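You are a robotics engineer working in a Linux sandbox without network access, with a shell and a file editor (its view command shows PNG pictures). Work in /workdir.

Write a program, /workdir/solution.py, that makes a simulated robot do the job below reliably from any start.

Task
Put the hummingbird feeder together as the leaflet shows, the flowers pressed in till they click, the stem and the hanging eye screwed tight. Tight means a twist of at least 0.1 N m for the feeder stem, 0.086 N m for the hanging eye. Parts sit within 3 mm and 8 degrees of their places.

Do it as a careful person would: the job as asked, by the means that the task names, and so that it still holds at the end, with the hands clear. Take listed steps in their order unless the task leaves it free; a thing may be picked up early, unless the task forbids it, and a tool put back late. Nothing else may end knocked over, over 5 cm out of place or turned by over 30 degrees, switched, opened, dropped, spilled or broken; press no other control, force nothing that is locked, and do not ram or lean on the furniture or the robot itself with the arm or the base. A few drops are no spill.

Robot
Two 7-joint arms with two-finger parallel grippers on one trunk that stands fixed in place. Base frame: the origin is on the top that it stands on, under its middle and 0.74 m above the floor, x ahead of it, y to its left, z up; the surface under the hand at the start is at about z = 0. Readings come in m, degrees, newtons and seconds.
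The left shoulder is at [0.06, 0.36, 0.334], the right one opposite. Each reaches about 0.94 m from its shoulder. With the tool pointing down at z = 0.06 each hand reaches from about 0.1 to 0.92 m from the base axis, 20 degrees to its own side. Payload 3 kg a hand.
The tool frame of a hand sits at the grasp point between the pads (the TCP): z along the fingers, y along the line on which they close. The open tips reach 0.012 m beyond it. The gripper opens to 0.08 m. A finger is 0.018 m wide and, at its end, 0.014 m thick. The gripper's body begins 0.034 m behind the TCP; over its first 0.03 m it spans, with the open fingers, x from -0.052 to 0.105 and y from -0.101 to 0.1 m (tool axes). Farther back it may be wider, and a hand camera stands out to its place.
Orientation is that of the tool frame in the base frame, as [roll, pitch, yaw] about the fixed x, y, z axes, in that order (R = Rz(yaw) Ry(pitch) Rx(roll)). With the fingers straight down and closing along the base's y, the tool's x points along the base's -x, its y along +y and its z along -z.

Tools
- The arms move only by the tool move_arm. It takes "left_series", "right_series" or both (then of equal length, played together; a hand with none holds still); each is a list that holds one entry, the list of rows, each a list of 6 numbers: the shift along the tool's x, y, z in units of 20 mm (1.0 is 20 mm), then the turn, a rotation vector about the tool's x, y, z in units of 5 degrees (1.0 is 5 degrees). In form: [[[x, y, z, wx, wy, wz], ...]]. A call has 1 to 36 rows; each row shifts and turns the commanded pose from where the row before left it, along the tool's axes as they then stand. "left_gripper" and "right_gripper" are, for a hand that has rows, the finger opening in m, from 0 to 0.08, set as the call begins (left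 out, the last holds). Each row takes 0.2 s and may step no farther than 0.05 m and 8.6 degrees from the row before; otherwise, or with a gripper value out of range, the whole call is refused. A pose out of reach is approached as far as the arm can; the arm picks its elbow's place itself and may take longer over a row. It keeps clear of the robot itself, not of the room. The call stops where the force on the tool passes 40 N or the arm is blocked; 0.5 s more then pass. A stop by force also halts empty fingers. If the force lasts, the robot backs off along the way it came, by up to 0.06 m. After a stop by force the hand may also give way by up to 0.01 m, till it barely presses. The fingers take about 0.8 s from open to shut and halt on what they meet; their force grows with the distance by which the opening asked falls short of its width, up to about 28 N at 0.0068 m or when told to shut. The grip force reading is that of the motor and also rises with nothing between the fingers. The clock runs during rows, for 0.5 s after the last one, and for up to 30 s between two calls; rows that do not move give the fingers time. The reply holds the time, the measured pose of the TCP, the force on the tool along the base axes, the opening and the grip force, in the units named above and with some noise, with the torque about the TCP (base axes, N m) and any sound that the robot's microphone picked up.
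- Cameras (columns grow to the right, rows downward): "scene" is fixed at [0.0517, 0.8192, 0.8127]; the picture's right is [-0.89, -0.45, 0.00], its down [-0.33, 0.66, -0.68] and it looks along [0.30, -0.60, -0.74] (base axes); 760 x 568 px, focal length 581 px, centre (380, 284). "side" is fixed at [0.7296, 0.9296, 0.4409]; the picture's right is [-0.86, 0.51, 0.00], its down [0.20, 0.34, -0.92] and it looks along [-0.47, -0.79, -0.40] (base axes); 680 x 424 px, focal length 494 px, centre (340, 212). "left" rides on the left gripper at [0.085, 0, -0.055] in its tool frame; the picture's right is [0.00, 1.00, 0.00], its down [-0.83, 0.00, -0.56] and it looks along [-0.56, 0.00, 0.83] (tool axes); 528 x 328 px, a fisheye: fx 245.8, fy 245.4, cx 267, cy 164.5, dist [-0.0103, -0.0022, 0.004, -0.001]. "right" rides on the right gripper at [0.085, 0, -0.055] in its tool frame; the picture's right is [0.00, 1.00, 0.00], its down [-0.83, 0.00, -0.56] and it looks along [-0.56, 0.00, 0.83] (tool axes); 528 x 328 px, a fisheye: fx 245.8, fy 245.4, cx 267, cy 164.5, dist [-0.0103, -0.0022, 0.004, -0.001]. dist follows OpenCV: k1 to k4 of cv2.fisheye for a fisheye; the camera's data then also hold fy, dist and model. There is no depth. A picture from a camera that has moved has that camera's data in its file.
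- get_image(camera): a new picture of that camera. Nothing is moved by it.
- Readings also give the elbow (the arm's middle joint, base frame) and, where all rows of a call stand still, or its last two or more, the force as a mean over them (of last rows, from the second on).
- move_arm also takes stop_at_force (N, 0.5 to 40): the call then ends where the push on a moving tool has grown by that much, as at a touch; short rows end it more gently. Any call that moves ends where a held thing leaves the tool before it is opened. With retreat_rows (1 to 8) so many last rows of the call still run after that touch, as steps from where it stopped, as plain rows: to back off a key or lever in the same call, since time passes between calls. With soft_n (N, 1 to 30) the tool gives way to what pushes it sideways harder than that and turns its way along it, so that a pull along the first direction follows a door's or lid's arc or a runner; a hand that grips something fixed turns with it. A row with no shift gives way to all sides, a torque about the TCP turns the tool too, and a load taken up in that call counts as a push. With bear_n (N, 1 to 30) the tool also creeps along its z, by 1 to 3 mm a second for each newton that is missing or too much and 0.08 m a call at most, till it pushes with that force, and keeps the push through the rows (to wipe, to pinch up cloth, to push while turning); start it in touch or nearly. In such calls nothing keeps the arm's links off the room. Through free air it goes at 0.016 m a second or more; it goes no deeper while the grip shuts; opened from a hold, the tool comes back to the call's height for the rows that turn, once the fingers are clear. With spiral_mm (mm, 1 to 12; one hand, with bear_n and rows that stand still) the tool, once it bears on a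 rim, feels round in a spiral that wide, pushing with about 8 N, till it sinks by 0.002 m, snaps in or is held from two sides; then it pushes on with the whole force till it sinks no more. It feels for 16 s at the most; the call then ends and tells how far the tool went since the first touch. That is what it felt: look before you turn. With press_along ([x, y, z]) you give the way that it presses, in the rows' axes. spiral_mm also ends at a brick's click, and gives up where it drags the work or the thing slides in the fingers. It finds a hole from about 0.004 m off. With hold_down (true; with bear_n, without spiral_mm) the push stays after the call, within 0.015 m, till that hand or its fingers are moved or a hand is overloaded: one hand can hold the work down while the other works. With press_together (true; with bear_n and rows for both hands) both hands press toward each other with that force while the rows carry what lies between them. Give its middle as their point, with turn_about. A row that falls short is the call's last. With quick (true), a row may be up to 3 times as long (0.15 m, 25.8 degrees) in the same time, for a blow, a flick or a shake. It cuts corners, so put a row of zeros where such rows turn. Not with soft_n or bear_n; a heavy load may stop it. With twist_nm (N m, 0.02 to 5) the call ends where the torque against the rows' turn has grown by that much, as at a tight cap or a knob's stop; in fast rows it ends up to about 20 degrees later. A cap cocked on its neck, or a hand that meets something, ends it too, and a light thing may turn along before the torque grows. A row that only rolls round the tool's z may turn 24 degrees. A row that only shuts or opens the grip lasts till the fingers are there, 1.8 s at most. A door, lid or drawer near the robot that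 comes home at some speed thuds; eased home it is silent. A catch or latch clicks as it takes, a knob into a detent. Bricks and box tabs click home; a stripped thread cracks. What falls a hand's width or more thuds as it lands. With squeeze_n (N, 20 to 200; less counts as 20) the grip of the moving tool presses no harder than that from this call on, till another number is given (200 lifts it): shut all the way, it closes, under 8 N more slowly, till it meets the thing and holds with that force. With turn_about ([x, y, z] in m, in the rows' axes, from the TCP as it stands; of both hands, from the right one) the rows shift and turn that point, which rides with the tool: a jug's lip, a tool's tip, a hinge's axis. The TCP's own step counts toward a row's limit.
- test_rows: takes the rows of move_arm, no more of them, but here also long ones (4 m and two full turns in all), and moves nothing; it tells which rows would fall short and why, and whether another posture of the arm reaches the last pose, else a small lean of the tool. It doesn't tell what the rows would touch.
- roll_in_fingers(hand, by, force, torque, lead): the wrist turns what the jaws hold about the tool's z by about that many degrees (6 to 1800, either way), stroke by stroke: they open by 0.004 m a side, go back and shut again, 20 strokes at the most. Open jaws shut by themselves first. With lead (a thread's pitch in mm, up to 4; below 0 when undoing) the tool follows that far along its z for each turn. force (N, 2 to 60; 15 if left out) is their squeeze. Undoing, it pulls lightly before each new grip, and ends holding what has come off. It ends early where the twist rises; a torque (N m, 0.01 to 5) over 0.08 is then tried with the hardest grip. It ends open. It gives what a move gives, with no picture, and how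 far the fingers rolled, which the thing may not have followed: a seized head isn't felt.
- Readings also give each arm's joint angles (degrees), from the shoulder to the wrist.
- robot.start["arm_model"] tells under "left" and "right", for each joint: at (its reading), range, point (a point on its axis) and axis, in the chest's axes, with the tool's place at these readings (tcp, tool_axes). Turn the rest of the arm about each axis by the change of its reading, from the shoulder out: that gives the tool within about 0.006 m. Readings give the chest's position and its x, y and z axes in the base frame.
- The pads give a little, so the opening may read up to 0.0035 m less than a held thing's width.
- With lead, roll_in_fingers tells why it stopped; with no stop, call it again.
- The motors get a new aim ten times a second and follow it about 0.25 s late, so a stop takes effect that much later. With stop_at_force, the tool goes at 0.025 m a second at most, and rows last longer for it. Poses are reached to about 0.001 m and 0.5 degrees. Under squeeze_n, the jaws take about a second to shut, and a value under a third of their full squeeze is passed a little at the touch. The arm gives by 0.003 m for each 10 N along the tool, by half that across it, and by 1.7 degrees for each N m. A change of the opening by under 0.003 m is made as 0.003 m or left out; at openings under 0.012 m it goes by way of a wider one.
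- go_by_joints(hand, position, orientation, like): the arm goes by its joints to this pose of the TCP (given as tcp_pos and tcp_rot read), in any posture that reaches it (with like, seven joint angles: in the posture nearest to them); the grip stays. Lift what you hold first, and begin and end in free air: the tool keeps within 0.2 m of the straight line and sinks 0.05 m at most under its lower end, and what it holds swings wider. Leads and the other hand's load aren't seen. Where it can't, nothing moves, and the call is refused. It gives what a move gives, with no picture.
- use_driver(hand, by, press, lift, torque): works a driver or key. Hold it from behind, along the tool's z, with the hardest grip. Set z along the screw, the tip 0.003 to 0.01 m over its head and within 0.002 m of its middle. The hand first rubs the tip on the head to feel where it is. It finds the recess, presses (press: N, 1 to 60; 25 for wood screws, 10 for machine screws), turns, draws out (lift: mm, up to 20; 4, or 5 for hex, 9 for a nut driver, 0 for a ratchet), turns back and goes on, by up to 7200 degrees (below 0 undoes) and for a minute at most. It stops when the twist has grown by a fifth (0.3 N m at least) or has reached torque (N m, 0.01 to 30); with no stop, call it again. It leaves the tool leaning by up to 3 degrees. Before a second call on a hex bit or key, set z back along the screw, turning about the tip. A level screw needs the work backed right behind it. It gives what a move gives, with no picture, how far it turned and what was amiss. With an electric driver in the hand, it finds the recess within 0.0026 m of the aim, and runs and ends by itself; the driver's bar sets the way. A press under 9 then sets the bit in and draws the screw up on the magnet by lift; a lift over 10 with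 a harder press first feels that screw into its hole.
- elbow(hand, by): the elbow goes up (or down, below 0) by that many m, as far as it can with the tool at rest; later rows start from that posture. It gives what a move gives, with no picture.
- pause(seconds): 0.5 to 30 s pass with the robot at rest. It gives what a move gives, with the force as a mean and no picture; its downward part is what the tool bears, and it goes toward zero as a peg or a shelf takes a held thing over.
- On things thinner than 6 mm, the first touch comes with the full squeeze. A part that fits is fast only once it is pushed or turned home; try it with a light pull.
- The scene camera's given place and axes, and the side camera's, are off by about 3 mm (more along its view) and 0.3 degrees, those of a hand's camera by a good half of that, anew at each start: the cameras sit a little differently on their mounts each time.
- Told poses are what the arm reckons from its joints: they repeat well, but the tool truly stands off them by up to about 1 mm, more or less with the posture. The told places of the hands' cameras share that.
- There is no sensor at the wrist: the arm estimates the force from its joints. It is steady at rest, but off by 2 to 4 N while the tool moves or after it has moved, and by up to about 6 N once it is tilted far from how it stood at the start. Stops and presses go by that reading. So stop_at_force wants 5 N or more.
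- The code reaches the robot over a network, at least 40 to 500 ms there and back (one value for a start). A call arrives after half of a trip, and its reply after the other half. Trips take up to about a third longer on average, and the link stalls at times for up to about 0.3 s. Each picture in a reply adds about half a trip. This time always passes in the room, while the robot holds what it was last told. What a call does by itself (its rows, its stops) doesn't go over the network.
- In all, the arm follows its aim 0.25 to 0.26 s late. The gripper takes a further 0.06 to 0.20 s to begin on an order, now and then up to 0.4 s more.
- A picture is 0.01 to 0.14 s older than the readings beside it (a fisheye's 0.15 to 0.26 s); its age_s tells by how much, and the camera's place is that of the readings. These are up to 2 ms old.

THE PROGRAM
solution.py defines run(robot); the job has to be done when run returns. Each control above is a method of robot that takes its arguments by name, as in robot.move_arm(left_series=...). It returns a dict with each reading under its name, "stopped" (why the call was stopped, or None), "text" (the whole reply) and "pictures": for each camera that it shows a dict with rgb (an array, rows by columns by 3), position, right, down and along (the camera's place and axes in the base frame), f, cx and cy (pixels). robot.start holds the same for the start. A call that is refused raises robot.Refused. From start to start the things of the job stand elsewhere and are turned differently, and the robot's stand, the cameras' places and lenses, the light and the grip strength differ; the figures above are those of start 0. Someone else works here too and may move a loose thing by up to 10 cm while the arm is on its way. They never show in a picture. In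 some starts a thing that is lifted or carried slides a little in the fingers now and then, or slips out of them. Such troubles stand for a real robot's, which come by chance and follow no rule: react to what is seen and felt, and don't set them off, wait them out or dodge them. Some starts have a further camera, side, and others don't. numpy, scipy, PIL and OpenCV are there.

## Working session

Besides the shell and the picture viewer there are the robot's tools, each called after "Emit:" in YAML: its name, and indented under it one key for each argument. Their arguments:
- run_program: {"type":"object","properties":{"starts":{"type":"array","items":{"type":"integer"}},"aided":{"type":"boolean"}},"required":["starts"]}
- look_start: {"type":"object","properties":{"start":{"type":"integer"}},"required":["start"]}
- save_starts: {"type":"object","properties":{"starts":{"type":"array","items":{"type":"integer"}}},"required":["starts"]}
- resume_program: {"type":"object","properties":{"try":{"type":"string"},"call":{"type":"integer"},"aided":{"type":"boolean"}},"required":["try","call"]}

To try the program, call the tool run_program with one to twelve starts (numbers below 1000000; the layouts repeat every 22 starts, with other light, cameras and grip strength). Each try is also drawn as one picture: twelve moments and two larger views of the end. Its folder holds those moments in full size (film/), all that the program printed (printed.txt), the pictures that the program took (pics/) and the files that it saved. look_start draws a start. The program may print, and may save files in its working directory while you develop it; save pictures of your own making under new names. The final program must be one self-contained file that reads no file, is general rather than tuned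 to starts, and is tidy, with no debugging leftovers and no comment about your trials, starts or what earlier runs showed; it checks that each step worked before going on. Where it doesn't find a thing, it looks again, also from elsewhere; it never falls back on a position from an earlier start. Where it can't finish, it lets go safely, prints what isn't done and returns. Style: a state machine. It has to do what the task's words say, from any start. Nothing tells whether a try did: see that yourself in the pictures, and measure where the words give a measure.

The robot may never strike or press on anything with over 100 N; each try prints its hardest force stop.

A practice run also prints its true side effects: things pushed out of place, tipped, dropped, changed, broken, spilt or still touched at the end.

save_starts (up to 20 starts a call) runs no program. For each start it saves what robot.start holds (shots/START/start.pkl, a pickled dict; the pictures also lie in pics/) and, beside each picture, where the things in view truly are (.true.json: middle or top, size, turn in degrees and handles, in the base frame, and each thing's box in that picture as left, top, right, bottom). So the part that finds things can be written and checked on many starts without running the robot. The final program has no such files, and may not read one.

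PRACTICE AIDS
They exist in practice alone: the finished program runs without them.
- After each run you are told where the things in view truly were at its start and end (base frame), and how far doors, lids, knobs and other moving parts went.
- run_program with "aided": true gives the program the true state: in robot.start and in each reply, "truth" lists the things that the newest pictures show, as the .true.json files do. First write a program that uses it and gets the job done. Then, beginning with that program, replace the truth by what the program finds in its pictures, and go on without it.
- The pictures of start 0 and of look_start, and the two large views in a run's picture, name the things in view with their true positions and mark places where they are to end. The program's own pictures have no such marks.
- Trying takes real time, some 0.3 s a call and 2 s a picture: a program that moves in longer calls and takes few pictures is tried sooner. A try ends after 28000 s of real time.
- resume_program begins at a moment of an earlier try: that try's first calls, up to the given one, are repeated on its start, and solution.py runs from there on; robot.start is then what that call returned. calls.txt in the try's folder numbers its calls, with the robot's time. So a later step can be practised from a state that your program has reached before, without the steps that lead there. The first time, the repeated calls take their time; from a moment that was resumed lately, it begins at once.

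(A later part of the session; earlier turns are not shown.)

```bash
cd /workdir
cat src/n_choose.py
```

```text
# --------------------------------------------------------------------------------------------
# Choosing grips, seats and meeting places
# --------------------------------------------------------------------------------------------

STANDOFF = 0.07
HOVER = 0.04
WITHDRAW = 0.045
PINCH_LEANS = [(0, 0), (-22, 0), (22, 0), (-40, 0), (40, 0), (-55, 0),
               *product((0, -25, -48), (-14, 14))]
MEETING_POINTS = [(0.44, 0.0, 0.33), (0.5, 0.0, 0.39)]


class Plan:
    """A hand, the posture in which it starts, its opening, and what else a move needs."""

    def __init__(self, hand, reach, cost, opening, **more):
        self.hand, self.reach, self.cost, self.opening = hand, reach, cost, opening
        self.__dict__.update(more)


def shoulder(hand):
    return sided(hand, pose(SHOULDER))[:2, 3]


def openings(width):
    """The openings with which to come at something this wide, and their costs."""
    return [(round(min(width + 2 * slack * MM, WIDE_OPEN), 4), cost)
            for slack, cost in ((8, 0.0), (4.5, 0.15), (2.5, 0.45))]


def way_in(T):
    return np.array([T @ shift(z=-back) for back in (0, 0.012, 0.03)])


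def own_gap(part, poses, opening):
    return shape_gap(carried(poses, hand_skin(round(opening, 4))), [(part.shape, np.eye(4))]).min()


@lru_cache(maxsize=None)
def is_sound(part, grip):
    """Whether the fingers get to this grip and shut without meeting the part elsewhere."""
    return (own_gap(part, way_in(grip.T), openings(grip.width)[-1][0]) > 0
            and own_gap(part, grip.T, grip.width + 1.2 * MM) > 0)


def pinches(thing):
    """Grips from all sides above that catch whatever of the part comes between the pads."""
    shape, found = thing.part.shape, []
    cloud = apply(thing.T, shape.cloud)
    cores = thinned(np.array([shape.middle] + [solid.middle for solid in shape.solids]), 0.012)
    for core, yaw, (pitch, roll) in product(cores, range(0, 360, 15), PINCH_LEANS):
        T = pose(apply(thing.T, core)) @ turn(2, yaw) @ turn(1, pitch) @ turn(0, roll) @ DOWN
        tips = apply(T, [(x, y, 0.012) for x in (-0.009, 0.009) for y in (-0.032, 0.032)])
        T = T @ shift(z=min(0, (tips[:, 2].min() - cloud[:, 2].min() - 2 * MM) / -T[2, 2]))
        local = apply(inv(T), cloud)
        local = local[(np.abs(local[:, 0]) < 9.5 * MM) & (local[:, 2] < 12 * MM)]
        if len(local) < 30:
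            continue
        low, high = local[:, 1].min(), local[:, 1].max()
        a, b = (local[np.abs(local[:, 1] - y) < 0.5 * MM].mean(axis=0) for y in (low, high))
        skew, spare = angle(b - a, (0, 1, 0)), min(10 * MM - max(a[2], b[2]), 3 * MM)
        if skew < 35 and spare > 0 and high - low < 0.06:
            found.append(Grip(inv(thing.T) @ T @ shift(y=(low + high) / 2), round(high - low, 3),
                              0.02 * skew + 30 * max(abs(a[0]), abs(b[0])), False, spare))
    return found


def as_takeable(space, thing, grip):
    """The grip as it can be taken where the thing lies, as (added cost, grip, opening), or None."""
    last, narrowest = grip.backed(grip.spare), openings(grip.width)[-1][0]
    if space.hand_gap([thing.T @ last.T], narrowest)[0] < 0 or not is_sound(thing.part, grip):
        return None
    variants = [(grip.backed(by), opening, cost) for opening, cost in openings(grip.width)
                for by in np.linspace(0, grip.spare, 4)]
    for variant, opening, cost in sorted(variants, key=lambda v: v[0].cost + v[2]):
        gap = space.hand_gap(way_in(thing.T @ variant.T), opening).min()
        if gap > 1.0 * MM:
            return variant.cost - grip.cost + cost + 80 * max(0.004 - gap, 0), variant, opening
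    return None


def ranked_grips(rig, thing, candidates):
    """The grips from above as (cost, cost of the best posture, hand, grip), the handiest first.
    Those like one that has failed come last."""
    found = []
    for grip in candidates:
        T = thing.T @ grip.T
        if T[2, 2] > -0.3 or apply(T, PALM.corners)[:, 2].min() < 0 or shoulder_gap(T) < 0:
            continue
        for hand in HANDS:
            cost = grip.cost + 0.3 * (angle(T[:3, 2], -UP) / 45) ** 2 + 2 * rig.failures(hand, T)
            found.append((cost, posture_cost(postures(hand, T, step=10)).min(initial=np.inf), hand,
                          grip))
    return sorted((option for option in found if option[1] < np.inf),
                  key=lambda option: option[0] + 2 * option[1])


def lifted(T, rise=0.07):
    return moved(T, UP * rise)


def way_up(thing, T, rise):
    """The tool poses that lift the thing: first just off the table, and aslant if it lies so close
    to a shoulder that it would catch on the arm."""
    outward = min((thing.centre[:2] - shoulder(hand) for hand in HANDS), key=np.linalg.norm)
    lack = max(4 * MM - sleeve_gap(apply(thing.T, thing.part.shape.cloud)), 0)
    clear = moved(T, np.append(lack * unit(outward), 0))
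    return [lifted(clear, 8 * MM + lack), lifted(clear, rise)]


def ways_onward(rig, thing):
    """What can be done with the thing once it is taken, the best first: (the planner for that,
    a function that gives the grips, how many grips are enough to compare)."""
    every = thing.part.grips
    fitting = [grip for grip in every if grip.fitting]
    laying = [(plan_laying, lambda: every + pinches(thing) if thing.small else every, 4)]
    if rig.world.stuck and thing.part is not STEMS:
        return laying
    ways = [(plan_sweep, lambda: fitting[::4], 1) if rig.world.stuck
            else (plan_seat, lambda: fitting, 6)]
    if thing.T[2, 2] < 0.5 or not thing.small or rig.layings:
        ways.append((plan_meeting, lambda: every, 2))
    return ways + laying


def plan_fetch(rig, step, thing):
    """The best way to take the thing: to seat it at once, or else to hand it over, or else to
    lay it down in the open; the stem may serve as a rake. The plan's onward tells which."""
    spaces = {hand: rig.own_space(hand, [thing]) for hand in HANDS}
    on_feeder = np.linalg.norm((thing.centre - rig.world.basin[:3, 3])[:2]) < 0.02
    best, rise = None, max(0.07, on_feeder * (step.depth + 0.02))
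    for number, (onward, candidates, enough) in enumerate(ways_onward(rig, thing)):
        tried = 0
        for cost, posture, hand, grip in ranked_grips(rig, thing, candidates()):
            cost += 3 * number + 2 * len(rig.layings) * (onward is plan_laying)
            if tried > (enough if best and best.cost < 6 + 3 * number else 30) or (
                    best and cost + 2 * posture + 0.8 > best.cost):
                break
            room = as_takeable(spaces[hand], thing, grip)
            if room is None:
                continue
            cost, grip, opening = cost + room[0], *room[1:]
            T = thing.T @ grip.T
            reach = rig.reach(spaces[hand], T @ shift(z=-STANDOFF), [T, *way_up(thing, T, rise)])
            if reach is None or (best and cost + reach.cost + 0.5 > best.cost):
                continue
            tried += 1
            then = onward(rig, step, hand, Load(thing, inv(grip.T), grip.width))
            if then and (best is None or cost + reach.cost + then.cost < best.cost):
                best = Plan(hand, reach, cost + reach.cost + then.cost, opening, grip=grip,
                            onward=onward, rise=rise)
        if best and best.cost < 6 + 3 * number:
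            break
    return best


def release_pose(step, seat, load, space):
    """How far above its seat the part has to be let go, and with which opening; None if the
    hand finds no room there."""
    for slide in np.arange(0, step.part.slide + MM, 3 * MM):
        T = moved(seat @ inv(load.T), UP * slide)
        for opening, cost in openings(load.width)[1:]:
            gap = space.hand_gap(way_in(T), opening).min()
            if gap > 0.3 * MM and space.hand_gap([T], round(load.width, 4))[0] > 0.3 * MM:
                return slide, opening, cost + 25 * slide + 40 * max(0.004 - gap, 0)
    return None


def plan_seat(rig, step, hand, load):
    """The best free place and spin at which this hand can seat its load."""
    world, space = rig.world, rig.own_space(hand, [load.thing])
    base = world.base(step)
    places = [place @ spin for place in world.free_places(step) for spin in step.spins]
    natural = turn(2, heading(base[:2, 3] - shoulder(hand))) @ DOWN
    from_watcher = unit(base[:2, 3] - shoulder(OTHER[hand]))
    places.sort(key=lambda place: gap_between(base @ place @ inv(load.T), natural)[1])
    best, tried = None, 0
    for place in places[::max(1, len(places) // 24)]:
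        release = release_pose(step, base @ place, load, space)
        if release is None:
            continue
        slide, opening, cost = release
        T = base @ place @ inv(load.T)
        end, failures = moved(T, UP * slide), rig.failures(hand, T)
        cost += 1.5 * max(T[:2, 2] @ from_watcher - 0.2, 0) + failures
        reach = rig.reach(space, moved(T, UP * (step.depth + HOVER)),
                          [end, end @ shift(z=-WITHDRAW)], load.width, load.body())
        if reach:
            tried += not failures
            if best is None or cost + reach.cost < best.cost:
                best = Plan(hand, reach, cost + reach.cost, opening, place=place, slide=slide)
            if tried > 3:
                break
    return best


def second_grips(load):
    """The fitting grips that another hand can take on a held part, as (cost, grip, opening)."""
    part, found = load.thing.part, []
    first = inv(load.T)
    loose = round(load.width + 9 * MM, 4)
    holder = hand_shapes(first, load.width) + [
        body for T in way_in(first) for body in hand_shapes(T, loose)]
    for grip in sorted(part.grips, key=lambda grip: grip.cost):
        if grip.fitting and angle(grip.T[:3, 2], first[:3, 2]) > 60 and grip.cost < 0.2:
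            grip, opening = grip.backed(1 * MM), openings(grip.width)[1][0]
            gap = shape_gap(carried(way_in(grip.T), hand_skin(opening)), holder).min()
            if gap > 1.0 * MM and shape_gap(carried(grip.T, PALM_BALLS), holder) > -0.01:
                found.append((grip.cost + 100 * max(0.004 - gap, 0), grip, opening))
    return sorted(found, key=lambda option: option[0])


def plan_meeting(rig, step, giver, load):
    """Where both hands meet, and how the other one takes the part so that it can seat it."""
    taker, best, tried = OTHER[giver], None, 0
    spaces = {hand: rig.own_space(hand, [load.thing]) for hand in HANDS}
    onward = plan_laying if rig.world.stuck else plan_seat
    across = np.array([0.0, 1.0 if giver == "right" else -1.0, 0.0])
    for cost, grip, opening in second_grips(load)[:12]:
        seat = onward(rig, step, taker, Load(load.thing, inv(grip.T), grip.width))
        if seat is None:
            continue
        first, second = inv(load.T)[:3, 2], grip.T[:3, 2]
        pair = frame(grip.T[:3, 3], first - second, first + second + 1e-3 * grip.T[:3, 0])
        for point, swing in product(MEETING_POINTS, range(0, 360, 45)):
            if abs(wrap(swing - 45)) > 45 and angle(first, second) < 140:
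                continue
            part_pose = frame(point, across, turn(1, -swing)[:3, :3] @ -UP) @ inv(pair)
            give, take = part_pose @ inv(load.T), part_pose @ grip.T
            giving = rig.reach(spaces[giver], give, [give @ shift(z=-STANDOFF)], load.width,
                               load.body(), least=0.015)
            if giving is None or (best and cost + seat.cost + giving.cost > best.cost):
                continue
            space = rig.space(taker, [load.thing], giving.joints, load.width)
            taking = rig.reach(space, take @ shift(z=-STANDOFF), [take], opening)
            total = taking and cost + seat.cost + giving.cost + taking.cost
            if taking and (best is None or total < best.cost):
                best = Plan(taker, taking, total, opening, grip=grip, giving=giving)
        tried += 1
        if best and tried > 1:
            break
    return best


def elbow_room(space, xy, radius):
    """How much room is left at these places round a thing of that radius, and a hand above it."""
    rooms = [shape_gap(np.column_stack([xy, np.tile((z, needed), (len(xy), 1))])[:, None],
                       FIXTURES + space.obstacles) for z, needed in ((0.01, radius), (0.12, 0.06))]
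    return np.minimum(*rooms)


def plan_laying(rig, step, hand, load):
    """A new place in the open where this hand can lay its load down, and where the other hand
    gets to it too. A large part is laid as it lay before, if that can be done."""
    world, space, shape = rig.world, rig.own_space(hand, [load.thing]), load.thing.part.shape
    xy = np.mgrid[0.2:0.56:0.03, world.ends[0] + 0.12:world.ends[1] - 0.12:0.03].reshape(2, -1).T
    room = elbow_room(space, xy, shape.radius)
    own, other = (np.linalg.norm(xy - shoulder(h), axis=1) for h in (hand, OTHER[hand]))
    costs = (-30 * room + 4 * np.abs(own - 0.45) + np.linalg.norm(xy - load.thing.centre[:2], axis=1)
             + 8 * np.maximum(other - 0.66, 0) * (not world.stuck)
             + sum(np.linalg.norm(xy - place, axis=1) < 0.05 for place in rig.layings))
    as_taken, opening = load.thing.T @ inv(load.T), openings(load.width)[1][0]
    places = [*np.argsort(costs + 20 * (room < 5 * MM))[:12], *np.argsort(costs)[:60]]
    options = product(places, [T for T in (as_taken, DOWN) if T[2, 2] < -0.3], (0, 90, -90, 180))
    if not load.thing.small:
        options = sorted(options, key=lambda option: option[1] is DOWN)
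    for index, attitude, spin in options:
        T = turn(2, heading(xy[index] - shoulder(hand)) + spin - heading(-attitude[:, 0])) @ attitude
        T = moved(T, np.append(xy[index] - apply(T @ load.T, shape.middle)[:2], 0))
        lowest = min(apply(T @ load.T, shape.corners)[:, 2].min(),
                     apply(T, hand_skin(opening)[:, :3])[:, 2].min() - 2 * MM)
        T = moved(T, UP * (1.5 * MM - lowest))
        part = as_balls(apply(T @ load.T, shape.cloud), 4 * MM)
        if min(shape_gap(part, FIXTURES + space.obstacles),
               space.hand_gap(way_in(T), opening).min()) > 0:
            reach = rig.reach(space, lifted(T), [T, T @ shift(z=-WITHDRAW)], load.width, load.body())
            if reach and reach.cost < 3:
                return Plan(hand, reach, reach.cost, opening, T=T)
    return None


def pushes(space, thing):
    """The straight pushes that take the thing to where there is more room for a hand, and leave
    room behind it, the best first, as (the room gained, the direction, the length)."""
    lengths, radius = np.arange(0, 0.131, 0.01), 0.8 * thing.part.shape.radius
    found = []
    for direction in range(0, 360, 15):
        way = turn(2, direction)[:2, 0]
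        if sleeve_gap(thing.centre[:2] - np.outer(lengths[:5], way)) < 5 * MM:
            continue
        xy = thing.centre[:2] + np.outer(lengths, way)
        room = elbow_room(space, xy, radius)
        free = np.logical_and.accumulate(room > min(room[0], 0) - 2 * MM)
        ease = np.minimum.reduce([room + 0.025, xy[:, 0] - 0.06, *(
            np.linalg.norm(xy - shoulder(hand), axis=1) - 0.14 for hand in HANDS)])
        gains = (ease - ease[0] - 0.05 * lengths) * free
        found.append((gains.max(), direction, lengths[np.argmax(gains)]))
    return sorted((push for push in found if push[0] > 0.01), reverse=True)


def plan_sweep(rig, step, hand, load):
    """How the hand can push the stuck thing into the open with the nut of the stem that it holds.
    The nut's low edge aims a little inside of the thing's middle, so that the thing slides off
    outward if at all. A small thing that lies close behind it is pushed too."""
    thing, best = rig.world.stuck, None
    heap = [other for other in rig.world.loose
            if other.small and np.linalg.norm(other.centre - thing.centre) < 0.05] or [thing]
    space, bodies = rig.own_space(hand, [load.thing, *heap]), [other.body() for other in heap]
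    cloud = np.concatenate([apply(T, shape.cloud) for shape, T in bodies]) - thing.centre
    rake = as_balls(thinned(STEM.cloud, 4 * MM), 0)
    outward = turn(2, heading(thing.centre[:2] - shoulder(hand)))
    for gain, direction, length in pushes(rig.own_space(hand, [load.thing, thing]), thing)[:8]:
        way, across = turn(2, direction)[:3, :2].T
        behind = -(cloud[np.abs(cloud @ across) < 0.022] @ way).min()
        nut = (thing.centre - way * (behind + 0.02)) * (1, 1, 0)
        run_up = max(behind - 0.8 * thing.part.shape.radius, 0) + 0.008
        gain -= 0.015 * rig.failures(hand, pose(nut))
        for share, lean, side, spin in product((1, 0.5, 0), (25, 42), (0, -35, 35, -70, 70), SIDES):
            leaning, sag = outward @ turn(2, side), 13 * MM * np.sin(np.radians(lean))
            cost = 40 * (0.07 - gain) + lean / 45 * (1 + max(leaning[:3, 0] @ way, 0)) + 1 - share
            if best and cost + 0.5 > best.cost:
                continue
            aside = -share * (sag * leaning[:3, 0] + 3 * MM * outward[:3, 0]) @ across
            start = (pose(nut + aside * across + UP * (4 * MM + sag))
                     @ leaning @ turn(1, lean) @ turn(2, spin))
            end = moved(start, way * (run_up + length))
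            first, last = start @ inv(load.T), end @ inv(load.T)
            swept = carried(np.array([start, *between(start, end, 0.01)]), rake)
            if (min(space.room_gap(swept).min(), space.room_gap(swept[0], bodies)) < 3 * MM
                    or sleeve_gap(swept).min() < 0
                    or space.hand_gap(between(first, last), round(load.width, 4)).min() < 5 * MM):
                continue
            poses = [lifted(first), first, last]
            reach = rig.reach(space, moved(poses[0], 0.04 * outward[:3, 0]), poses + [lifted(last)],
                              load.width, load.body())
            if reach and (best is None or cost + reach.cost < best.cost):
                best = Plan(hand, reach, cost + reach.cost, None, poses=poses, nut=pose(nut), way=way,
                            length=length)
    return best


def cramping(xy):
    """By how much these places are too close to the robot for working all round the feeder."""
    lacks = [0.3 - np.linalg.norm(xy - shoulder(hand), axis=-1) for hand in HANDS]
    return np.maximum(np.max([*lacks, 0.22 - np.linalg.norm(xy, axis=-1)], axis=0), 0)


def plan_slide(rig, handle):
    """How a hand can move the feeder by this part, straight to a less cramped place and away from
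    the stuck thing. Held high up, it tips least if the fingers close along the way."""
    world = rig.world
    feeder = [BASIN, *world.seated]
    outline = apply(world.basin, thinned(np.concatenate(
        [BASIN.cloud, *(apply(place, PERCH.cloud) for place in STEPS[0].places)]), 0.01))
    lengths = np.arange(0, 0.121, 0.01)
    ways = turn(2, np.arange(0, 360, 10))[:, None, :3, 0] * lengths[:, None]
    room = shape_gap(as_balls(outline, 0) + np.insert(ways, 3, 0, axis=-1)[:, :, None],
                     FIXTURES + world.obstacles(feeder))
    free = np.logical_and.accumulate(room > min(room[0, 0], 0.02) - 2 * MM, axis=1)
    xy = world.basin[:2, 3] + ways[..., :2]
    lacks = cramping(xy) + 2 * np.maximum(xy[..., 0] - max(xy[0, 0, 0], 0.45), 0)
    if world.stuck:
        lacks += np.maximum(0.18 - np.linalg.norm(xy - world.stuck.centre[:2], axis=-1), 0)
    gains = (lacks[0, 0] - lacks - 0.4 * lengths) * free
    if gains.max() < 0.01:
        return None
    way, plans = ways.reshape(-1, 3)[np.argmax(gains)], []
    spaces = {hand: rig.own_space(hand, feeder) for hand in HANDS}
    steady = [grip for grip in handle.part.grips if grip.fitting and (
        handle.T[2, 3] < 0.05 or abs((handle.T @ grip.T)[:3, 1] @ unit(way)) > 0.9)]
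    for cost, _, hand, grip in ranked_grips(rig, handle, steady)[:16]:
        T, opening = handle.T @ grip.T, openings(grip.width)[0][0]
        ends = [T, moved(T, way), moved(T, way) @ shift(z=-WITHDRAW)]
        reach = spaces[hand].hand_gap(between(*ends[:2]), opening).min() > 3 * MM and rig.reach(
            spaces[hand], T @ shift(z=-STANDOFF), ends)
        if reach:
            plans.append(Plan(hand, reach, cost + reach.cost, opening, grip=grip, way=way))
    return min(plans, key=lambda plan: plan.cost, default=None)


def plan_turning(rig, thing, candidates):
    """The best way to get hold of a part on its thread, with room to turn it some way."""
    spaces = {hand: rig.own_space(hand, [thing]) for hand in HANDS}
    best, tried = None, 0
    for cost, _, hand, grip in ranked_grips(rig, thing, candidates):
        room = as_takeable(spaces[hand], thing, grip)
        T = thing.T @ grip.T
        way = [T, wound(T, thing.T[:3, 3], 70)]
        reach = room and spaces[hand].hand_gap(between(*way), room[2]).min() > 0 and rig.reach(
            spaces[hand], T @ shift(z=-STANDOFF), way)
        if reach:
            tried += 1
            cost += room[0] + reach.cost + 0.5 * rig.is_parked(hand)
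            if best is None or cost < best.cost:
                best = Plan(hand, reach, cost, room[2], grip=grip)
            if tried > 7:
                break
    return best
```

```bash
cd /workdir; cat src/p_job.py
```

```text
# --------------------------------------------------------------------------------------------
# The job
# --------------------------------------------------------------------------------------------

OVERLOOKS = {"left": [(0.3, 0.58, 0), (0.42, 0.36, 0), (0.42, 0.0, 0), (0.28, 0.12, 0)],
             "right": [(0.3, -0.58, 0), (0.42, -0.36, 0), (0.28, -0.12, 0)]}
BESIDE_ROBOT = {"left": [(0.04, 0.74, 90), (0.17, 0.7, 60), (0.28, 0.14, -50)],
                "right": [(0.04, -0.74, -90), (0.17, -0.7, -60), (0.28, -0.14, 50)]}
ROUND_FEEDER = np.array([(0.1, -0.1, 0), (0.1, 0.1, 0), (0.0, 0.0, 0)])
OTHER_PLACES = [(0, 0, 0), (0.06, 0.05, 0), (-0.02, -0.05, 0), (0.12, -0.03, 0)]
FAR_VIEWS = [(0.22, 50, 1.5), (0.28, 45, 2.0), (0.26, 60, 2.2), (0.36, 42, 3.0)]
TOP_VIEWS = [(0.2, 5, 0), (0.24, 5, 0.3), (0.22, 20, 0.4), (0.22, 35, 0.8), (0.3, 25, 1.4),
             *FAR_VIEWS]
SIDE_VIEWS = [(0.15, 34, 0), (0.17, 20, 0.3), (0.17, 50, 0.3), (0.22, 34, 0.6), (0.26, 20, 1.0),
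              *FAR_VIEWS]
LOW_VIEWS = [(0.19, 68, 0), (0.22, 68, 0.2), (0.26, 70, 0.5), (0.22, 55, 0.6), (0.26, 55, 0.9),
             (0.31, 65, 1.2), (0.3, 76, 1.4), (0.36, 72, 1.8), (0.43, 74, 2.6)]
SLIDES = [(0, 8, 0), (0, -4, 0), *product((-3, 0, 3), (0, 3), (-12, 0, 12))]
ON_TABLE = (3, 3, 1, 0.2, 0.2, 2)
ROUND_HOLE = sorted((np.array([i + j % 2 / 2, 0.87 * j, 0]) * 1.3 * MM
                     for i, j in product(range(-4, 5), range(-2, 3))),
                    key=lambda offset: np.hypot(offset[0], 1.8 * offset[1]))[:31]
FIRM_PUSH, LIGHT_PUSH, PULL = 4.5 * MM, 0.8 * MM, 8 * MM
GENTLE_STEP = 3.5 * MM
FLOWER_PUSHES = np.array([4, 9, 11, 14, 17]) * MM
PATIENCE = 80


class State(Enum):
    SURVEY = auto()
    CHOOSE = auto()
    SLIDE_FEEDER = auto()
    INSPECT = auto()
    FETCH = auto()
    MAKE_ROOM = auto()
    RAKE = auto()
    PUT_DOWN = auto()
    HAND_OVER = auto()
    ALIGN = auto()
    INSERT = auto()
    START_THREAD = auto()
    RELEASE = auto()
    CHECK = auto()
    SCREW = auto()
    TIGHTEN = auto()
    CHECK_SCREW = auto()
    REVIEW = auto()
    RECOVER = auto()
    FINISH = auto()
    DONE = auto()


class Job:
    """The state machine. Each state is a method that returns the next state."""

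    def __init__(self, robot):
        self.rig = Rig(robot)
        self.arms, self.world = self.rig.arms, self.rig.world
        self.state = State.SURVEY
        self.thing = self.hand = self.seating = None
        self.watching = False
        self.views, self.poor_views, self.troubles = [], [], []
        self.surveys = self.slides = self.clearings = self.effort = 0
        self.facing = self.setback = None
        self.steps_at_review = STEPS

    def run(self):
        while self.state is not State.DONE:
            self.effort += 1
            if self.effort == PATIENCE:
                self.state = State.FINISH
            try:
                self.state = getattr(self, self.state.name.lower())()
            except (Setback, ValueError, IndexError) as setback:
                again = isinstance(setback, NoWay) and str(setback) != self.setback
                self.setback = str(setback)
                if self.effort >= PATIENCE:
                    self.state = State.DONE
                elif not again:
                    self.state = State.RECOVER

    @property
    def step(self):
        return self.world.steps_left()[0]

    @property
    def load(self):
        return self.rig.load[self.hand]

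    def survey(self):
        """Looks over the table, and beside the robot too if the next part is missing. With a part
        in one hand, the other one only looks for the feeder."""
        world = self.world
        if not self.surveys:
            for hand in HANDS:
                T = self.arms.tool(hand)
                self.arms.line(hand, moved(T, UP * (0.4 - T[2, 3])))
        self.surveys += 1
        if any(self.rig.load.values()):
            world.locate_feeder(world.chart(self.look_over_feeder(OTHER[self.hand])))
            return State.CHOOSE
        views = self.look_over(OVERLOOKS)
        world.survey(views)
        if self.facing is None:
            self.facing = heading(world.basin[:, 0])
        if world.steps_left() and not self.unfinished() and not self.options():
            world.survey(views + self.look_over(BESIDE_ROBOT))
        return State.CHOOSE

    def look_over(self, places):
        """Pictures from high above these places, each time a little off in another way."""
        rig, views = self.rig, []
        offset = np.array(OTHER_PLACES[(self.surveys - 1) % len(OTHER_PLACES)])
        for hand in places:
            rig.park(OTHER[hand])
            for place in places[hand]:
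                reach = rig.reach(rig.space(hand), overlook(*(place + offset)))
                if reach and rig.try_travel(hand, reach):
                    views.append(rig.look(hand))
        if len(views) < 2:
            raise Setback("the arms find no place to look from")
        return views

    def look_over_feeder(self, hand):
        return self.look_over({hand: (*self.world.basin[:2, 3], 0) + ROUND_FEEDER})

    def options(self):
        return [thing for thing in self.world.loose if self.step.part in thing.kinds]

    def unfinished(self):
        """The part that stands on its thread and is not yet tight, if there is one."""
        return next((thing for thing in self.world.seated if not thing.fast), None)

    def choose(self):
        """Goes on with the part in hand, or picks the loose thing that is likeliest to serve."""
        world = self.world
        if any(self.rig.load.values()):
            fit_to_seat = self.load.thing.part is self.step.part and self.load.setbacks < 3
            return State.ALIGN if fit_to_seat else State.PUT_DOWN
        if world.steps_left() != self.steps_at_review:
            return State.REVIEW
        if not world.steps_left():
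            return State.FINISH
        world.stuck, self.thing = None, self.unfinished()
        if self.thing:
            return State.SCREW if self.thing.to_turn > 0 else State.TIGHTEN
        if cramping(world.basin[:2, 3]) > 0.025 and self.slides < 3 and not world.count(COVERS):
            return State.SLIDE_FEEDER
        if not self.options():
            raise Setback(f"no {self.step.part.name} is to be seen")
        self.thing = min(self.options(), key=lambda thing: (
            self.troubles_with(thing) + np.linalg.norm(thing.centre - world.basin[:3, 3])))
        return State.INSPECT

    def slide_feeder(self):
        """Slides the feeder away from the robot, so that the hands get to all its sockets, or away
        from a stuck thing. By its stem it is carried just off the table."""
        rig, arms, world, handle = self.rig, self.arms, self.world, self.world.handle()
        self.slides += 1
        plan, world.stuck = plan_slide(rig, handle), None
        if plan is None:
            return State.CHOOSE
        hand = self.hand = plan.hand
        rig.park(OTHER[hand])
        rig.travel(hand, plan.reach)
        if handle.part is BASINS:
            fit = best_fit(BASIN, [world.basin], [rig.look(hand)], world.known([BASIN]))
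            if fit.support < 0.4:
                raise Setback("the basin cannot be made out")
            handle.T = fit.T
        else:
            world.follow_feeder([rig.look(hand)])
        self.close_on(handle.part, handle.T @ plan.grip.T, plan)
        start, rise = arms.aim[hand], UP * PULL / 2 * (handle.part is STEMS)
        for way in (rise, plan.way, -rise):
            if way.any():
                arms.line(hand, moved(arms.aim[hand], way), stop_at_force=15)
        world.move_feeder(pose((arms.aim[hand] - start)[:3, 3] * (1, 1, 0)), start[:3, 3])
        self.let_go(plan.opening)
        return State.SURVEY

    def troubles_with(self, thing):
        return sum(np.linalg.norm(thing.centre - place) < 0.03 for place in self.troubles)

    def look_at(self, thing, choices, unlike=()):
        """A picture of the thing by the handier camera, from elsewhere than those other views."""
        rig, centre, screens = self.rig, thing.centre, self.world.known([thing])
        reaches = {hand: rig.viewpoint(rig.own_space(hand), centre, choices, screens,
                                       lambda eye: likeness(eye, centre, unlike)) for hand in HANDS}
        hand = min(HANDS, key=lambda hand: reaches[hand].cost + 0.7 * rig.is_parked(hand)
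                   if reaches[hand] else np.inf)
        rig.park(OTHER[hand])
        rig.travel(hand, reaches[hand])
        return rig.look(hand)

    def inspect(self):
        """Finds out from two sides how the thing and its neighbours lie."""
        world, thing = self.world, self.thing
        farther = 0.0 if thing.small else 0.06
        self.views = []
        for choices in (TOP_VIEWS, SIDE_VIEWS):
            self.views.append(self.look_at(thing, [(d + farther, *more) for d, *more in choices],
                                           self.views + self.poor_views[-4:]))
            if len(self.views) == 1:
                world.restock(self.views, thing.centre)
                if thing not in world.loose:
                    return State.CHOOSE
        near = [other for other in world.loose if other is not thing and other.small
                and np.linalg.norm((other.centre - thing.centre)[:2]) < 0.1 + farther]
        found = world.identify(thing, self.views)
        if sum(world.identify(other, self.views) for other in near) and not found:
            found = world.identify(thing, self.views)
        self.poor_views = [] if found and len(thing.kinds) == 1 else self.poor_views + self.views
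        if not found:
            raise Setback(f"the {thing.part.name} cannot be made out")
        if world.stuck or (thing.part is self.step.part and not self.accept()):
            return State.FETCH
        self.troubles.append(thing.centre)
        return State.CHOOSE

    def fetch(self):
        """Takes the thing, after a last look from just above it."""
        rig, arms, world, thing = self.rig, self.arms, self.world, self.thing
        plan = plan_fetch(rig, self.step, thing)
        if plan is None:
            return State.MAKE_ROOM
        hand = self.hand = plan.hand
        rig.park(OTHER[hand])
        rig.travel(hand, plan.reach)
        views, blockers = [rig.look(hand)] + self.views, world.known([thing])
        fit = refine([Fit(thing.part.shape, thing.T, (3, 3, 0.7, 2, 2, 4))], views, blockers, slack=1)
        T = fit.T @ plan.grip.T
        rig.failed_poses.append((hand, T))
        if fit.supports[0] < 0.6 and appraise(fit, thing.part, views[:1], blockers).purities[0] < 0.3:
            self.troubles.append(thing.centre)
            return State.INSPECT
        self.close_on(thing.part, T, plan)
        world.loose.remove(thing)
        rig.load[hand] = Load(thing, inv(arms.tool(hand)) @ fit.T, arms.opening(hand))
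        low, high = way_up(thing, T, plan.rise)
        arms.line(hand, low)
        arms.shut(hand)
        arms.line(hand, high)
        rig.check_hold(hand)
        rig.failed_poses.pop()
        as_planned = (-3 * MM < arms.opening(hand) - plan.grip.width < 2 * MM
                      and self.find_load([rig.look(hand)]).supports.max() > 0.4)
        return {plan_seat: State.ALIGN, plan_meeting: State.HAND_OVER, plan_sweep: State.RAKE,
                plan_laying: State.PUT_DOWN}[plan.onward if as_planned else plan_laying]

    def close_on(self, part, T, plan):
        """Brings the fingers round the part, to this tool pose, and shuts them: only lightly in an
        awkward grip, which may wedge the part against the table."""
        arms, hand = self.arms, self.hand
        arms.line(hand, T @ shift(z=-0.03), opening=plan.opening)
        arms.line(hand, T, stop_at_force=10)
        if gap_between(arms.tool(hand), T)[0] > 4 * MM:
            raise Setback(f"the fingers met something at the {part.name}")
        arms.shut(hand, FULL_SQUEEZE if plan.grip.fitting else LIGHT_SQUEEZE)
        if arms.opening(hand) < 1.5 * MM:
            raise Setback(f"the fingers missed the {part.name}")

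    def make_room(self):
        """No hand can take the thing. Its fellows go first, which may clear the way; after that
        the feeder and its other neighbours are moved, and the stem is fetched to rake it out."""
        world, thing = self.world, self.thing
        gaps = {other: shape_gap(as_balls([thing.centre], 0), [other.body()])
                for other in world.loose if other is not thing}
        helpful = [other for other in sorted(gaps, key=gaps.get)
                   if gaps[other] < 0.03 or other.part is STEMS]
        if 0.07 < np.linalg.norm((thing.centre - world.basin[:3, 3])[:2]) < 0.16:
            helpful.insert(0, world.handle())
        if world.stuck or not helpful:
            raise Setback(f"there is no room to take the {thing.part.name}")
        self.troubles.append(thing.centre)
        if self.troubles_with(thing) < 2:
            return State.CHOOSE
        world.stuck, self.thing = thing, helpful[self.clearings % len(helpful)]
        self.clearings += 1
        return State.INSPECT if self.thing in world.loose else State.SLIDE_FEEDER

    def rake(self):
        """Pushes the stuck thing into the open with the nut of the stem."""
        rig, arms, hand, stuck = self.rig, self.arms, self.hand, self.world.stuck
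        plan = plan_sweep(rig, self.step, hand, self.load)
        if plan:
            planned = self.load.T
            rig.park(OTHER[hand])
            rig.travel(hand, plan.reach)
            self.find_load([rig.look(hand)])
            slid = plan.poses[0][:3, :3] @ (self.load.T - planned)[:3, 3]
            for T in plan.poses:
                if not arms.line(hand, moved(T, -slid), stop_at_force=12):
                    break
            short = np.linalg.norm((plan.poses[-1] - arms.aim[hand])[:2, 3])
            stuck.T, stuck.posed = pose(stuck.centre + plan.way * max(plan.length - short, 0)), False
            rig.failed_poses.append((hand, plan.nut))
            arms.line(hand, lifted(arms.aim[hand]))
            rig.check_hold(hand)
            self.find_load([rig.look(hand)])
        return State.PUT_DOWN

    def find_load(self, views):
        """Corrects the pose of the part in the hand, which may have slid or turned there; gives
        its pose in the first view."""
        tool, load, blockers = self.arms.tool(self.hand), self.load, self.world.known()

        def slid(x=0, z=0, degrees=0):
            T = shift(x * MM, 0, z * MM) @ turn(1, degrees) @ load.T
            return refine([load.expect(tool, T, SLID)], views, blockers, slack=1.5)

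        fit, other = refine([load.fit(tool)], views, blockers, slack=1.5), slid()
        if max(fit.supports.min(), other.supports.min()) < 0.6:
            other = max([other] + [slid(*guess) for guess in SLIDES], key=Fit.merit)
        if other.merit() > 1.3 * fit.merit() and other.supports.max() > 0.4:
            fit, load.taken = other, inv(tool) @ other.T
< truncated lines 319-405 >
...d])
        way = [self.seat_pose(z) for z in np.linspace(self.seating.slide, self.step.depth + HOVER, 4)]
        holder = [body for T in way for body in hand_shapes(T, self.seating.opening)]
        space.other_hand += holder + [(PALM, way[0] @ shift(z=-WITHDRAW))]
        if self.step.thread:
            space.other_hand += [(PALM, wound(way[0], entry, a)) for a in range(30, 360, 30)]
        low = self.seat_pose(self.step.depth)
        own = unit((apply(low, CAMERA_MOUNT[:3, 3]) - entry) * (1, 1, 0))
        for _ in range(9):
            reach = rig.viewpoint(
                space, entry, LOW_VIEWS, self.world.known() + hand_shapes(low, self.load.width),
                lambda eye: (1.5 * (own @ unit((eye - entry) * (1, 1, 0))) ** 2
                             + likeness(eye, entry, self.poor_views[-2:])))
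            in_view = reach is not None and reach.cost < 7
            self.watching = in_view and rig.try_travel(OTHER[hand], reach)
            if self.watching or not in_view:
                break

    def both_views(self):
        hands = (self.hand, OTHER[self.hand]) if self.watching else (self.hand,)
        return [self.rig.look(hand) for hand in hands]

    def fit_with_base(self, fit, views):
        """Refines the fit of the part together with one of its base, which it gives."""
        shape = self.step.base
        under = Fit(shape, self.world.base(self.step), ON_TABLE)
        refine([fit, under], views, [body for body in self.world.known([self.thing])
                                     if body[0] is not shape], slack=1.5)
        return under

    def measure(self):
        """Corrects the pose of the part in the hand and that of the feeder by new pictures."""
        views = self.both_views()
        self.find_load(views)
        tool = self.arms.tool(self.hand)
        held = self.load.fit(tool)
        under = self.fit_with_base(held, views)
        if held.supports.max() < 0.2 or (under.supports.max() < 0.28 and self.step.base is BASIN):
            self.poor_views += views[1:]
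            raise Setback(f"the {self.step.part.name} and its place cannot be made out")
        if held.supports.max() > 0.4:
            self.load.T = inv(tool) @ held.T
        if under.supports.max() > 0.4 or self.step.base is BASIN:
            self.world.move_feeder(under.T @ inv(under.guess), held.T[:3, 3])
        else:
            self.world.follow_feeder(views)

    def height(self):
        """How far above its seat the part in the hand is."""
        return self.arms.tool(self.hand)[2, 3] - self.seat_pose(0)[2, 3]

    def insert(self):
        """Lowers the part into its place. If it meets the rim, it feels for the hole round it,
        farthest along the pads, where the part may have slid. A thread is tried in any case."""
        arms, step, hand = self.arms, self.step, self.hand
        arms.clicks, clear = 0, step.depth + 3 * MM
        offsets = apply(turn(2, heading(arms.aim[hand][:, 1]) - 90), ROUND_HOLE + ROUND_HOLE[:1])
        for number, offset in enumerate(offsets):
            if number:
                clear = max(clear, self.height() + 3 * MM)
                arms.play(hand, [moved(arms.aim[hand], UP * 3 * MM),
                                 moved(self.seat_pose(clear), offset)])
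                if number % 6 == 0:
                    self.measure()
                    arms.line(hand, moved(self.seat_pose(clear), offset))
            bottom = moved(self.seat_pose(self.seating.slide or -4 * MM), offset)
            arms.line(hand, bottom, GENTLE_STEP, stop_at_force=10)
            self.rig.check_hold(hand)
            entered = self.press_home() if step.part is FLOWERS else self.height() < step.entered
            if entered or (step.thread and number == len(ROUND_HOLE)):
                self.load.T = moved(self.load.T, -offset @ arms.aim[hand][:3, :3])
                return State.START_THREAD if step.thread else State.RELEASE
        raise Setback(f"the {step.part.name} does not go into its place")

    def press_home(self):
        """Presses the flower down till it clicks; tells whether it did. Once its peg is in the
        port, it is pressed harder and harder, and taken anew in case it is wedged."""
        arms, hand = self.arms, self.hand
        for number, push in enumerate(FLOWER_PUSHES):
            if arms.clicks or (number and self.height() > self.step.entered):
                break
            if number > 1:
                arms.press(hand, 0)
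                arms.grip(hand, self.load.width + 4 * MM)
                arms.shut(hand)
            arms.press(hand, push)
        arms.press(hand, 0)
        if arms.clicks:
            self.world.clicked_ports.append(self.seating.place)
        return arms.clicks > 0

    def stroke(self, axis, degrees, push, **options):
        """Turns the part in the fingers clockwise; the push keeps the feeder from turning along.
        Tells by how many degrees the hand went."""
        arms, hand = self.arms, self.hand
        arms.line(hand, moved(arms.aim[hand], -UP * push))
        turned = arms.wind(hand, axis, degrees, PITCH, **options)
        arms.relax(hand)
        return turned

    def start_thread(self):
        """Gives the part its first stroke. If the thread has caught, the feeder comes along when
        the part is pulled up a little."""
        arms, world, step, hand = self.arms, self.world, self.step, self.hand
        turned = self.stroke((arms.aim[hand] @ self.load.T)[:3, 3], arms.wrist_room(hand, 1),
                             FIRM_PUSH)
        low, base = arms.aim[hand], world.base(step)
        arms.line(hand, moved(low, UP * PULL))
        views, blockers = self.both_views(), [b for b in world.known() if b[0] is not step.base]
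        fit = max((refine([Fit(step.base, moved(base, UP * z), (1.5, 1.5, 3, 1, 1, 2))], views,
                          blockers, slack=1.5) for z in (0, PULL)), key=Fit.merit)
        if fit.supports.max() > 0.4 and fit.T[2, 3] - base[2, 3] < 0.35 * PULL:
            raise Setback(f"the thread of the {step.part.name} has not caught")
        arms.line(hand, low)
        self.load.thing.fast, self.load.thing.to_turn = False, step.thread.degrees + 30 - turned
        return State.RELEASE

    def release(self):
        """Lets go and draws the hand back."""
        load = self.load
        self.thing, load.thing.T = load.thing, self.seat_pose(0) @ load.T
        self.rig.load[self.hand] = None
        (self.world.loose if self.thing.fast else self.world.seated).append(self.thing)
        self.let_go(self.seating.opening)
        self.seating = None
        return State.CHECK if self.thing.fast else State.SCREW

    def let_go(self, opening):
        arms, hand = self.arms, self.hand
        arms.grip(hand, opening)
        arms.line(hand, arms.aim[hand] @ shift(z=-WITHDRAW))
        arms.line(hand, moved(arms.aim[hand], UP * 0.02), opening=WIDE_OPEN)

    def check(self):
        """Looks whether the part sits in its place; if that is in doubt, it is inspected."""
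        fit = Fit(self.thing.part.shape, self.thing.T, (3, 3, 3, 5, 5, 5))
        under = self.fit_with_base(fit, self.both_views())
        if under.supports.max() > 0.4:
            self.world.move_feeder(under.T @ inv(under.guess), fit.T[:3, 3])
        self.thing.T = fit.T
        return State.CHOOSE if fit.supports.max() > 0.45 and self.accept() else State.INSPECT

    def accept(self):
        """Counts the thing as seated if it is; tells whether."""
        if self.thing.part is not self.step.part or not self.world.seat(self.thing, self.step):
            return False
        self.note_progress()
        return True

    def note_progress(self):
        self.effort = self.clearings = 0
        self.poor_views, self.rig.layings = [], []

    def come_to_thread(self, candidates):
        """Puts the open fingers round the part that stands on its thread."""
        rig, thing = self.rig, self.thing
        plan = plan_turning(rig, thing, candidates)
        if plan is None:
            raise Setback(f"there is no room to turn the {thing.part.name}")
        hand = self.hand = plan.hand
        rig.park(OTHER[hand])
        rig.travel(hand, plan.reach)
        for back in (0.03, 0.0):
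            self.centre_fingers(plan, back)
        return plan

    def centre_fingers(self, plan, back=0.0):
        """Looks where the feeder stands now, and brings the fingers to their grip at the spin that
        the hand has, or that far short of it."""
        arms, hand, thing = self.arms, self.hand, self.thing
        self.world.follow_feeder([self.rig.look(hand)])
        arms.aim[hand] = arms.tool(hand)
        T = moved(thing.T @ plan.grip.T, UP * PITCH * max(thing.to_turn, 0) / 360)
        T = wound(T, thing.T[:3, 3], heading(T[:, 1]) - heading(arms.aim[hand][:, 1]))
        if not arms.line(hand, T @ shift(z=-back), opening=plan.opening, stop_at_force=10):
            raise Setback(f"the fingers met something at the {thing.part.name}")

    def shut_on_thread(self, plan):
        self.arms.shut(self.hand, THREAD_SQUEEZE)
        if not -4 * MM < self.arms.opening(self.hand) - plan.grip.width < 3 * MM:
            raise Setback(f"the fingers missed the {self.thing.part.name}")

    def screw(self):
        """Runs the part down its thread, stroke by stroke."""
        arms, thing = self.arms, self.thing
        plan = self.come_to_thread(self.step.thread.running)
        hand = plan.hand
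        while thing.to_turn > 0:
            lacking = thing.to_turn + 10 - arms.wrist_room(hand, 1)
            if lacking > 0:
                arms.wind(hand, thing.T[:3, 3], -min(lacking, arms.wrist_room(hand, -1)), step=20)
                self.centre_fingers(plan)
            self.shut_on_thread(plan)
            turned = self.stroke(thing.T[:3, 3], min(thing.to_turn + 1, arms.wrist_room(hand, 1)),
                                 FIRM_PUSH)
            thing.to_turn -= turned
            arms.grip(hand, plan.opening)
            if thing.to_turn > 0 and turned < 20:
                raise Setback(f"the hand has no room to turn the {thing.part.name}")
        self.let_go(plan.opening)
        return State.TIGHTEN

    def tighten(self):
        """At the end of its thread the part takes the feeder along under a light push. It is then
        turned under a firm push till the pads slip, and the feeder is set back as it faced."""
        arms, world, thing = self.arms, self.world, self.thing
        plan = self.come_to_thread(self.step.thread.firm)
        hand, axis = plan.hand, thing.T[:3, 3]
        self.shut_on_thread(plan)
        arms.line(hand, moved(arms.aim[hand], -UP * LIGHT_PUSH))
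        for _ in range(2):
            arms.wind(hand, axis, 24, PITCH, step=4)
            if world.follow_feeder([self.rig.look(hand)]) > 3:
                break
        else:
            thing.to_turn = 120.0
            arms.relax(hand)
            self.let_go(plan.opening)
            return State.SCREW
        self.stroke(thing.T[:3, 3], 22, FIRM_PUSH - LIGHT_PUSH, step=3)
        world.follow_feeder([self.rig.look(hand)])
        strayed, axis = min(wrap(self.facing - heading(world.basin[:, 0])), 60), thing.T[:3, 3]
        if strayed > 8:
            arms.line(hand, moved(arms.aim[hand], UP * PULL / 2))
            world.move_feeder(wound(np.eye(4), axis, arms.wind(hand, axis, -strayed, step=4)), axis)
            arms.line(hand, moved(arms.aim[hand], -UP * PULL / 2))
        self.let_go(plan.opening)
        return State.CHECK_SCREW

    def check_screw(self):
        """Looks from the side whether the tight part has come down to its seat."""
        world, thing = self.world, self.thing
        world.follow_feeder([self.rig.look(self.hand)])
        view = self.look_at(thing, LOW_VIEWS, self.poor_views[-4:])
        fits = [Fit(thing.part.shape, thing.T @ turn(2, a), (1.5, 1.5, 3, 1, 1, 20))
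                for a in range(0, max(thing.part.period, 1), 30)]
        fit, under = max(((fit, self.fit_with_base(fit, [view])) for fit in fits),
                         key=lambda pair: pair[0].merit())
        proud = (inv(under.T @ self.step.places[0]) @ fit.T)[2, 3]
        if fit.support < 0.3 or proud > 2.2 * MM:
            self.poor_views.append(view)
            thing.to_turn = 120.0
            raise Setback(f"the {thing.part.name} is not seen to be down on its seat")
        thing.fast = True
        self.note_progress()
        return State.CHOOSE

    def review(self):
        """After each step, looks whether the perches, which nothing holds down, are still there."""
        self.steps_at_review = self.world.steps_left()
        nearer = "left" if self.world.basin[1, 3] > 0 else "right"
        lost = self.world.lost_perches(self.look_over_feeder(nearer))
        return State.SURVEY if lost else State.CHOOSE

    def recover(self):
        """Draws both hands back from whatever they are at, to look at everything anew. With a part
        in hand, every other try goes without that."""
        rig, arms = self.rig, self.arms
        if self.thing:
            self.troubles.append(self.thing.centre)
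        for hand in sorted(HANDS, key=lambda hand: rig.load[hand] is not None):
            load, T = rig.load[hand], arms.tool(hand)
            if load:
                load.setbacks += 1
                rise = 0.03 * (T[2, 3] < 0.3)
                if self.seating:
                    rig.failed_poses.append((hand, self.seat_pose(0)))
                    rise = max(rise, self.step.depth + HOVER - self.height())
                arms.line(hand, moved(T, UP * rise))
            elif not rig.is_parked(hand):
                arms.relax(hand)
                arms.grip(hand, arms.opening(hand) + 8 * MM)
                arms.line(hand, T @ shift(z=-WITHDRAW), stop_at_force=15)
                arms.grip(hand, WIDE_OPEN)
        self.seating = self.world.stuck = None
        at_once = any(load and load.setbacks % 2 for load in rig.load.values())
        return State.CHOOSE if at_once else State.SURVEY

    def finish(self):
        """Tells what is not done, lays down what is still held, and takes the hands clear."""
        for step in self.world.steps_left():
            print(f"Not done: {len(step.places) - self.world.count(step.part)} x {step.part.name}")
        if self.world.steps_left():
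            print(f"The last setback: {self.setback}")
        self.effort = PATIENCE
        if any(self.rig.load.values()):
            with suppress(Setback):
                self.put_down()
        if any(self.rig.load.values()):
            T = self.arms.tool(self.hand)
            self.arms.line(self.hand, moved(T, -UP * T[2, 3]), stop_at_force=8)
            self.rig.load[self.hand] = None
            self.let_go(self.arms.opening(self.hand) + 9 * MM)
        for hand in HANDS:
            with suppress(Setback):
                self.rig.park(hand)
        return State.DONE


def run(robot):
    Job(robot).run()
```

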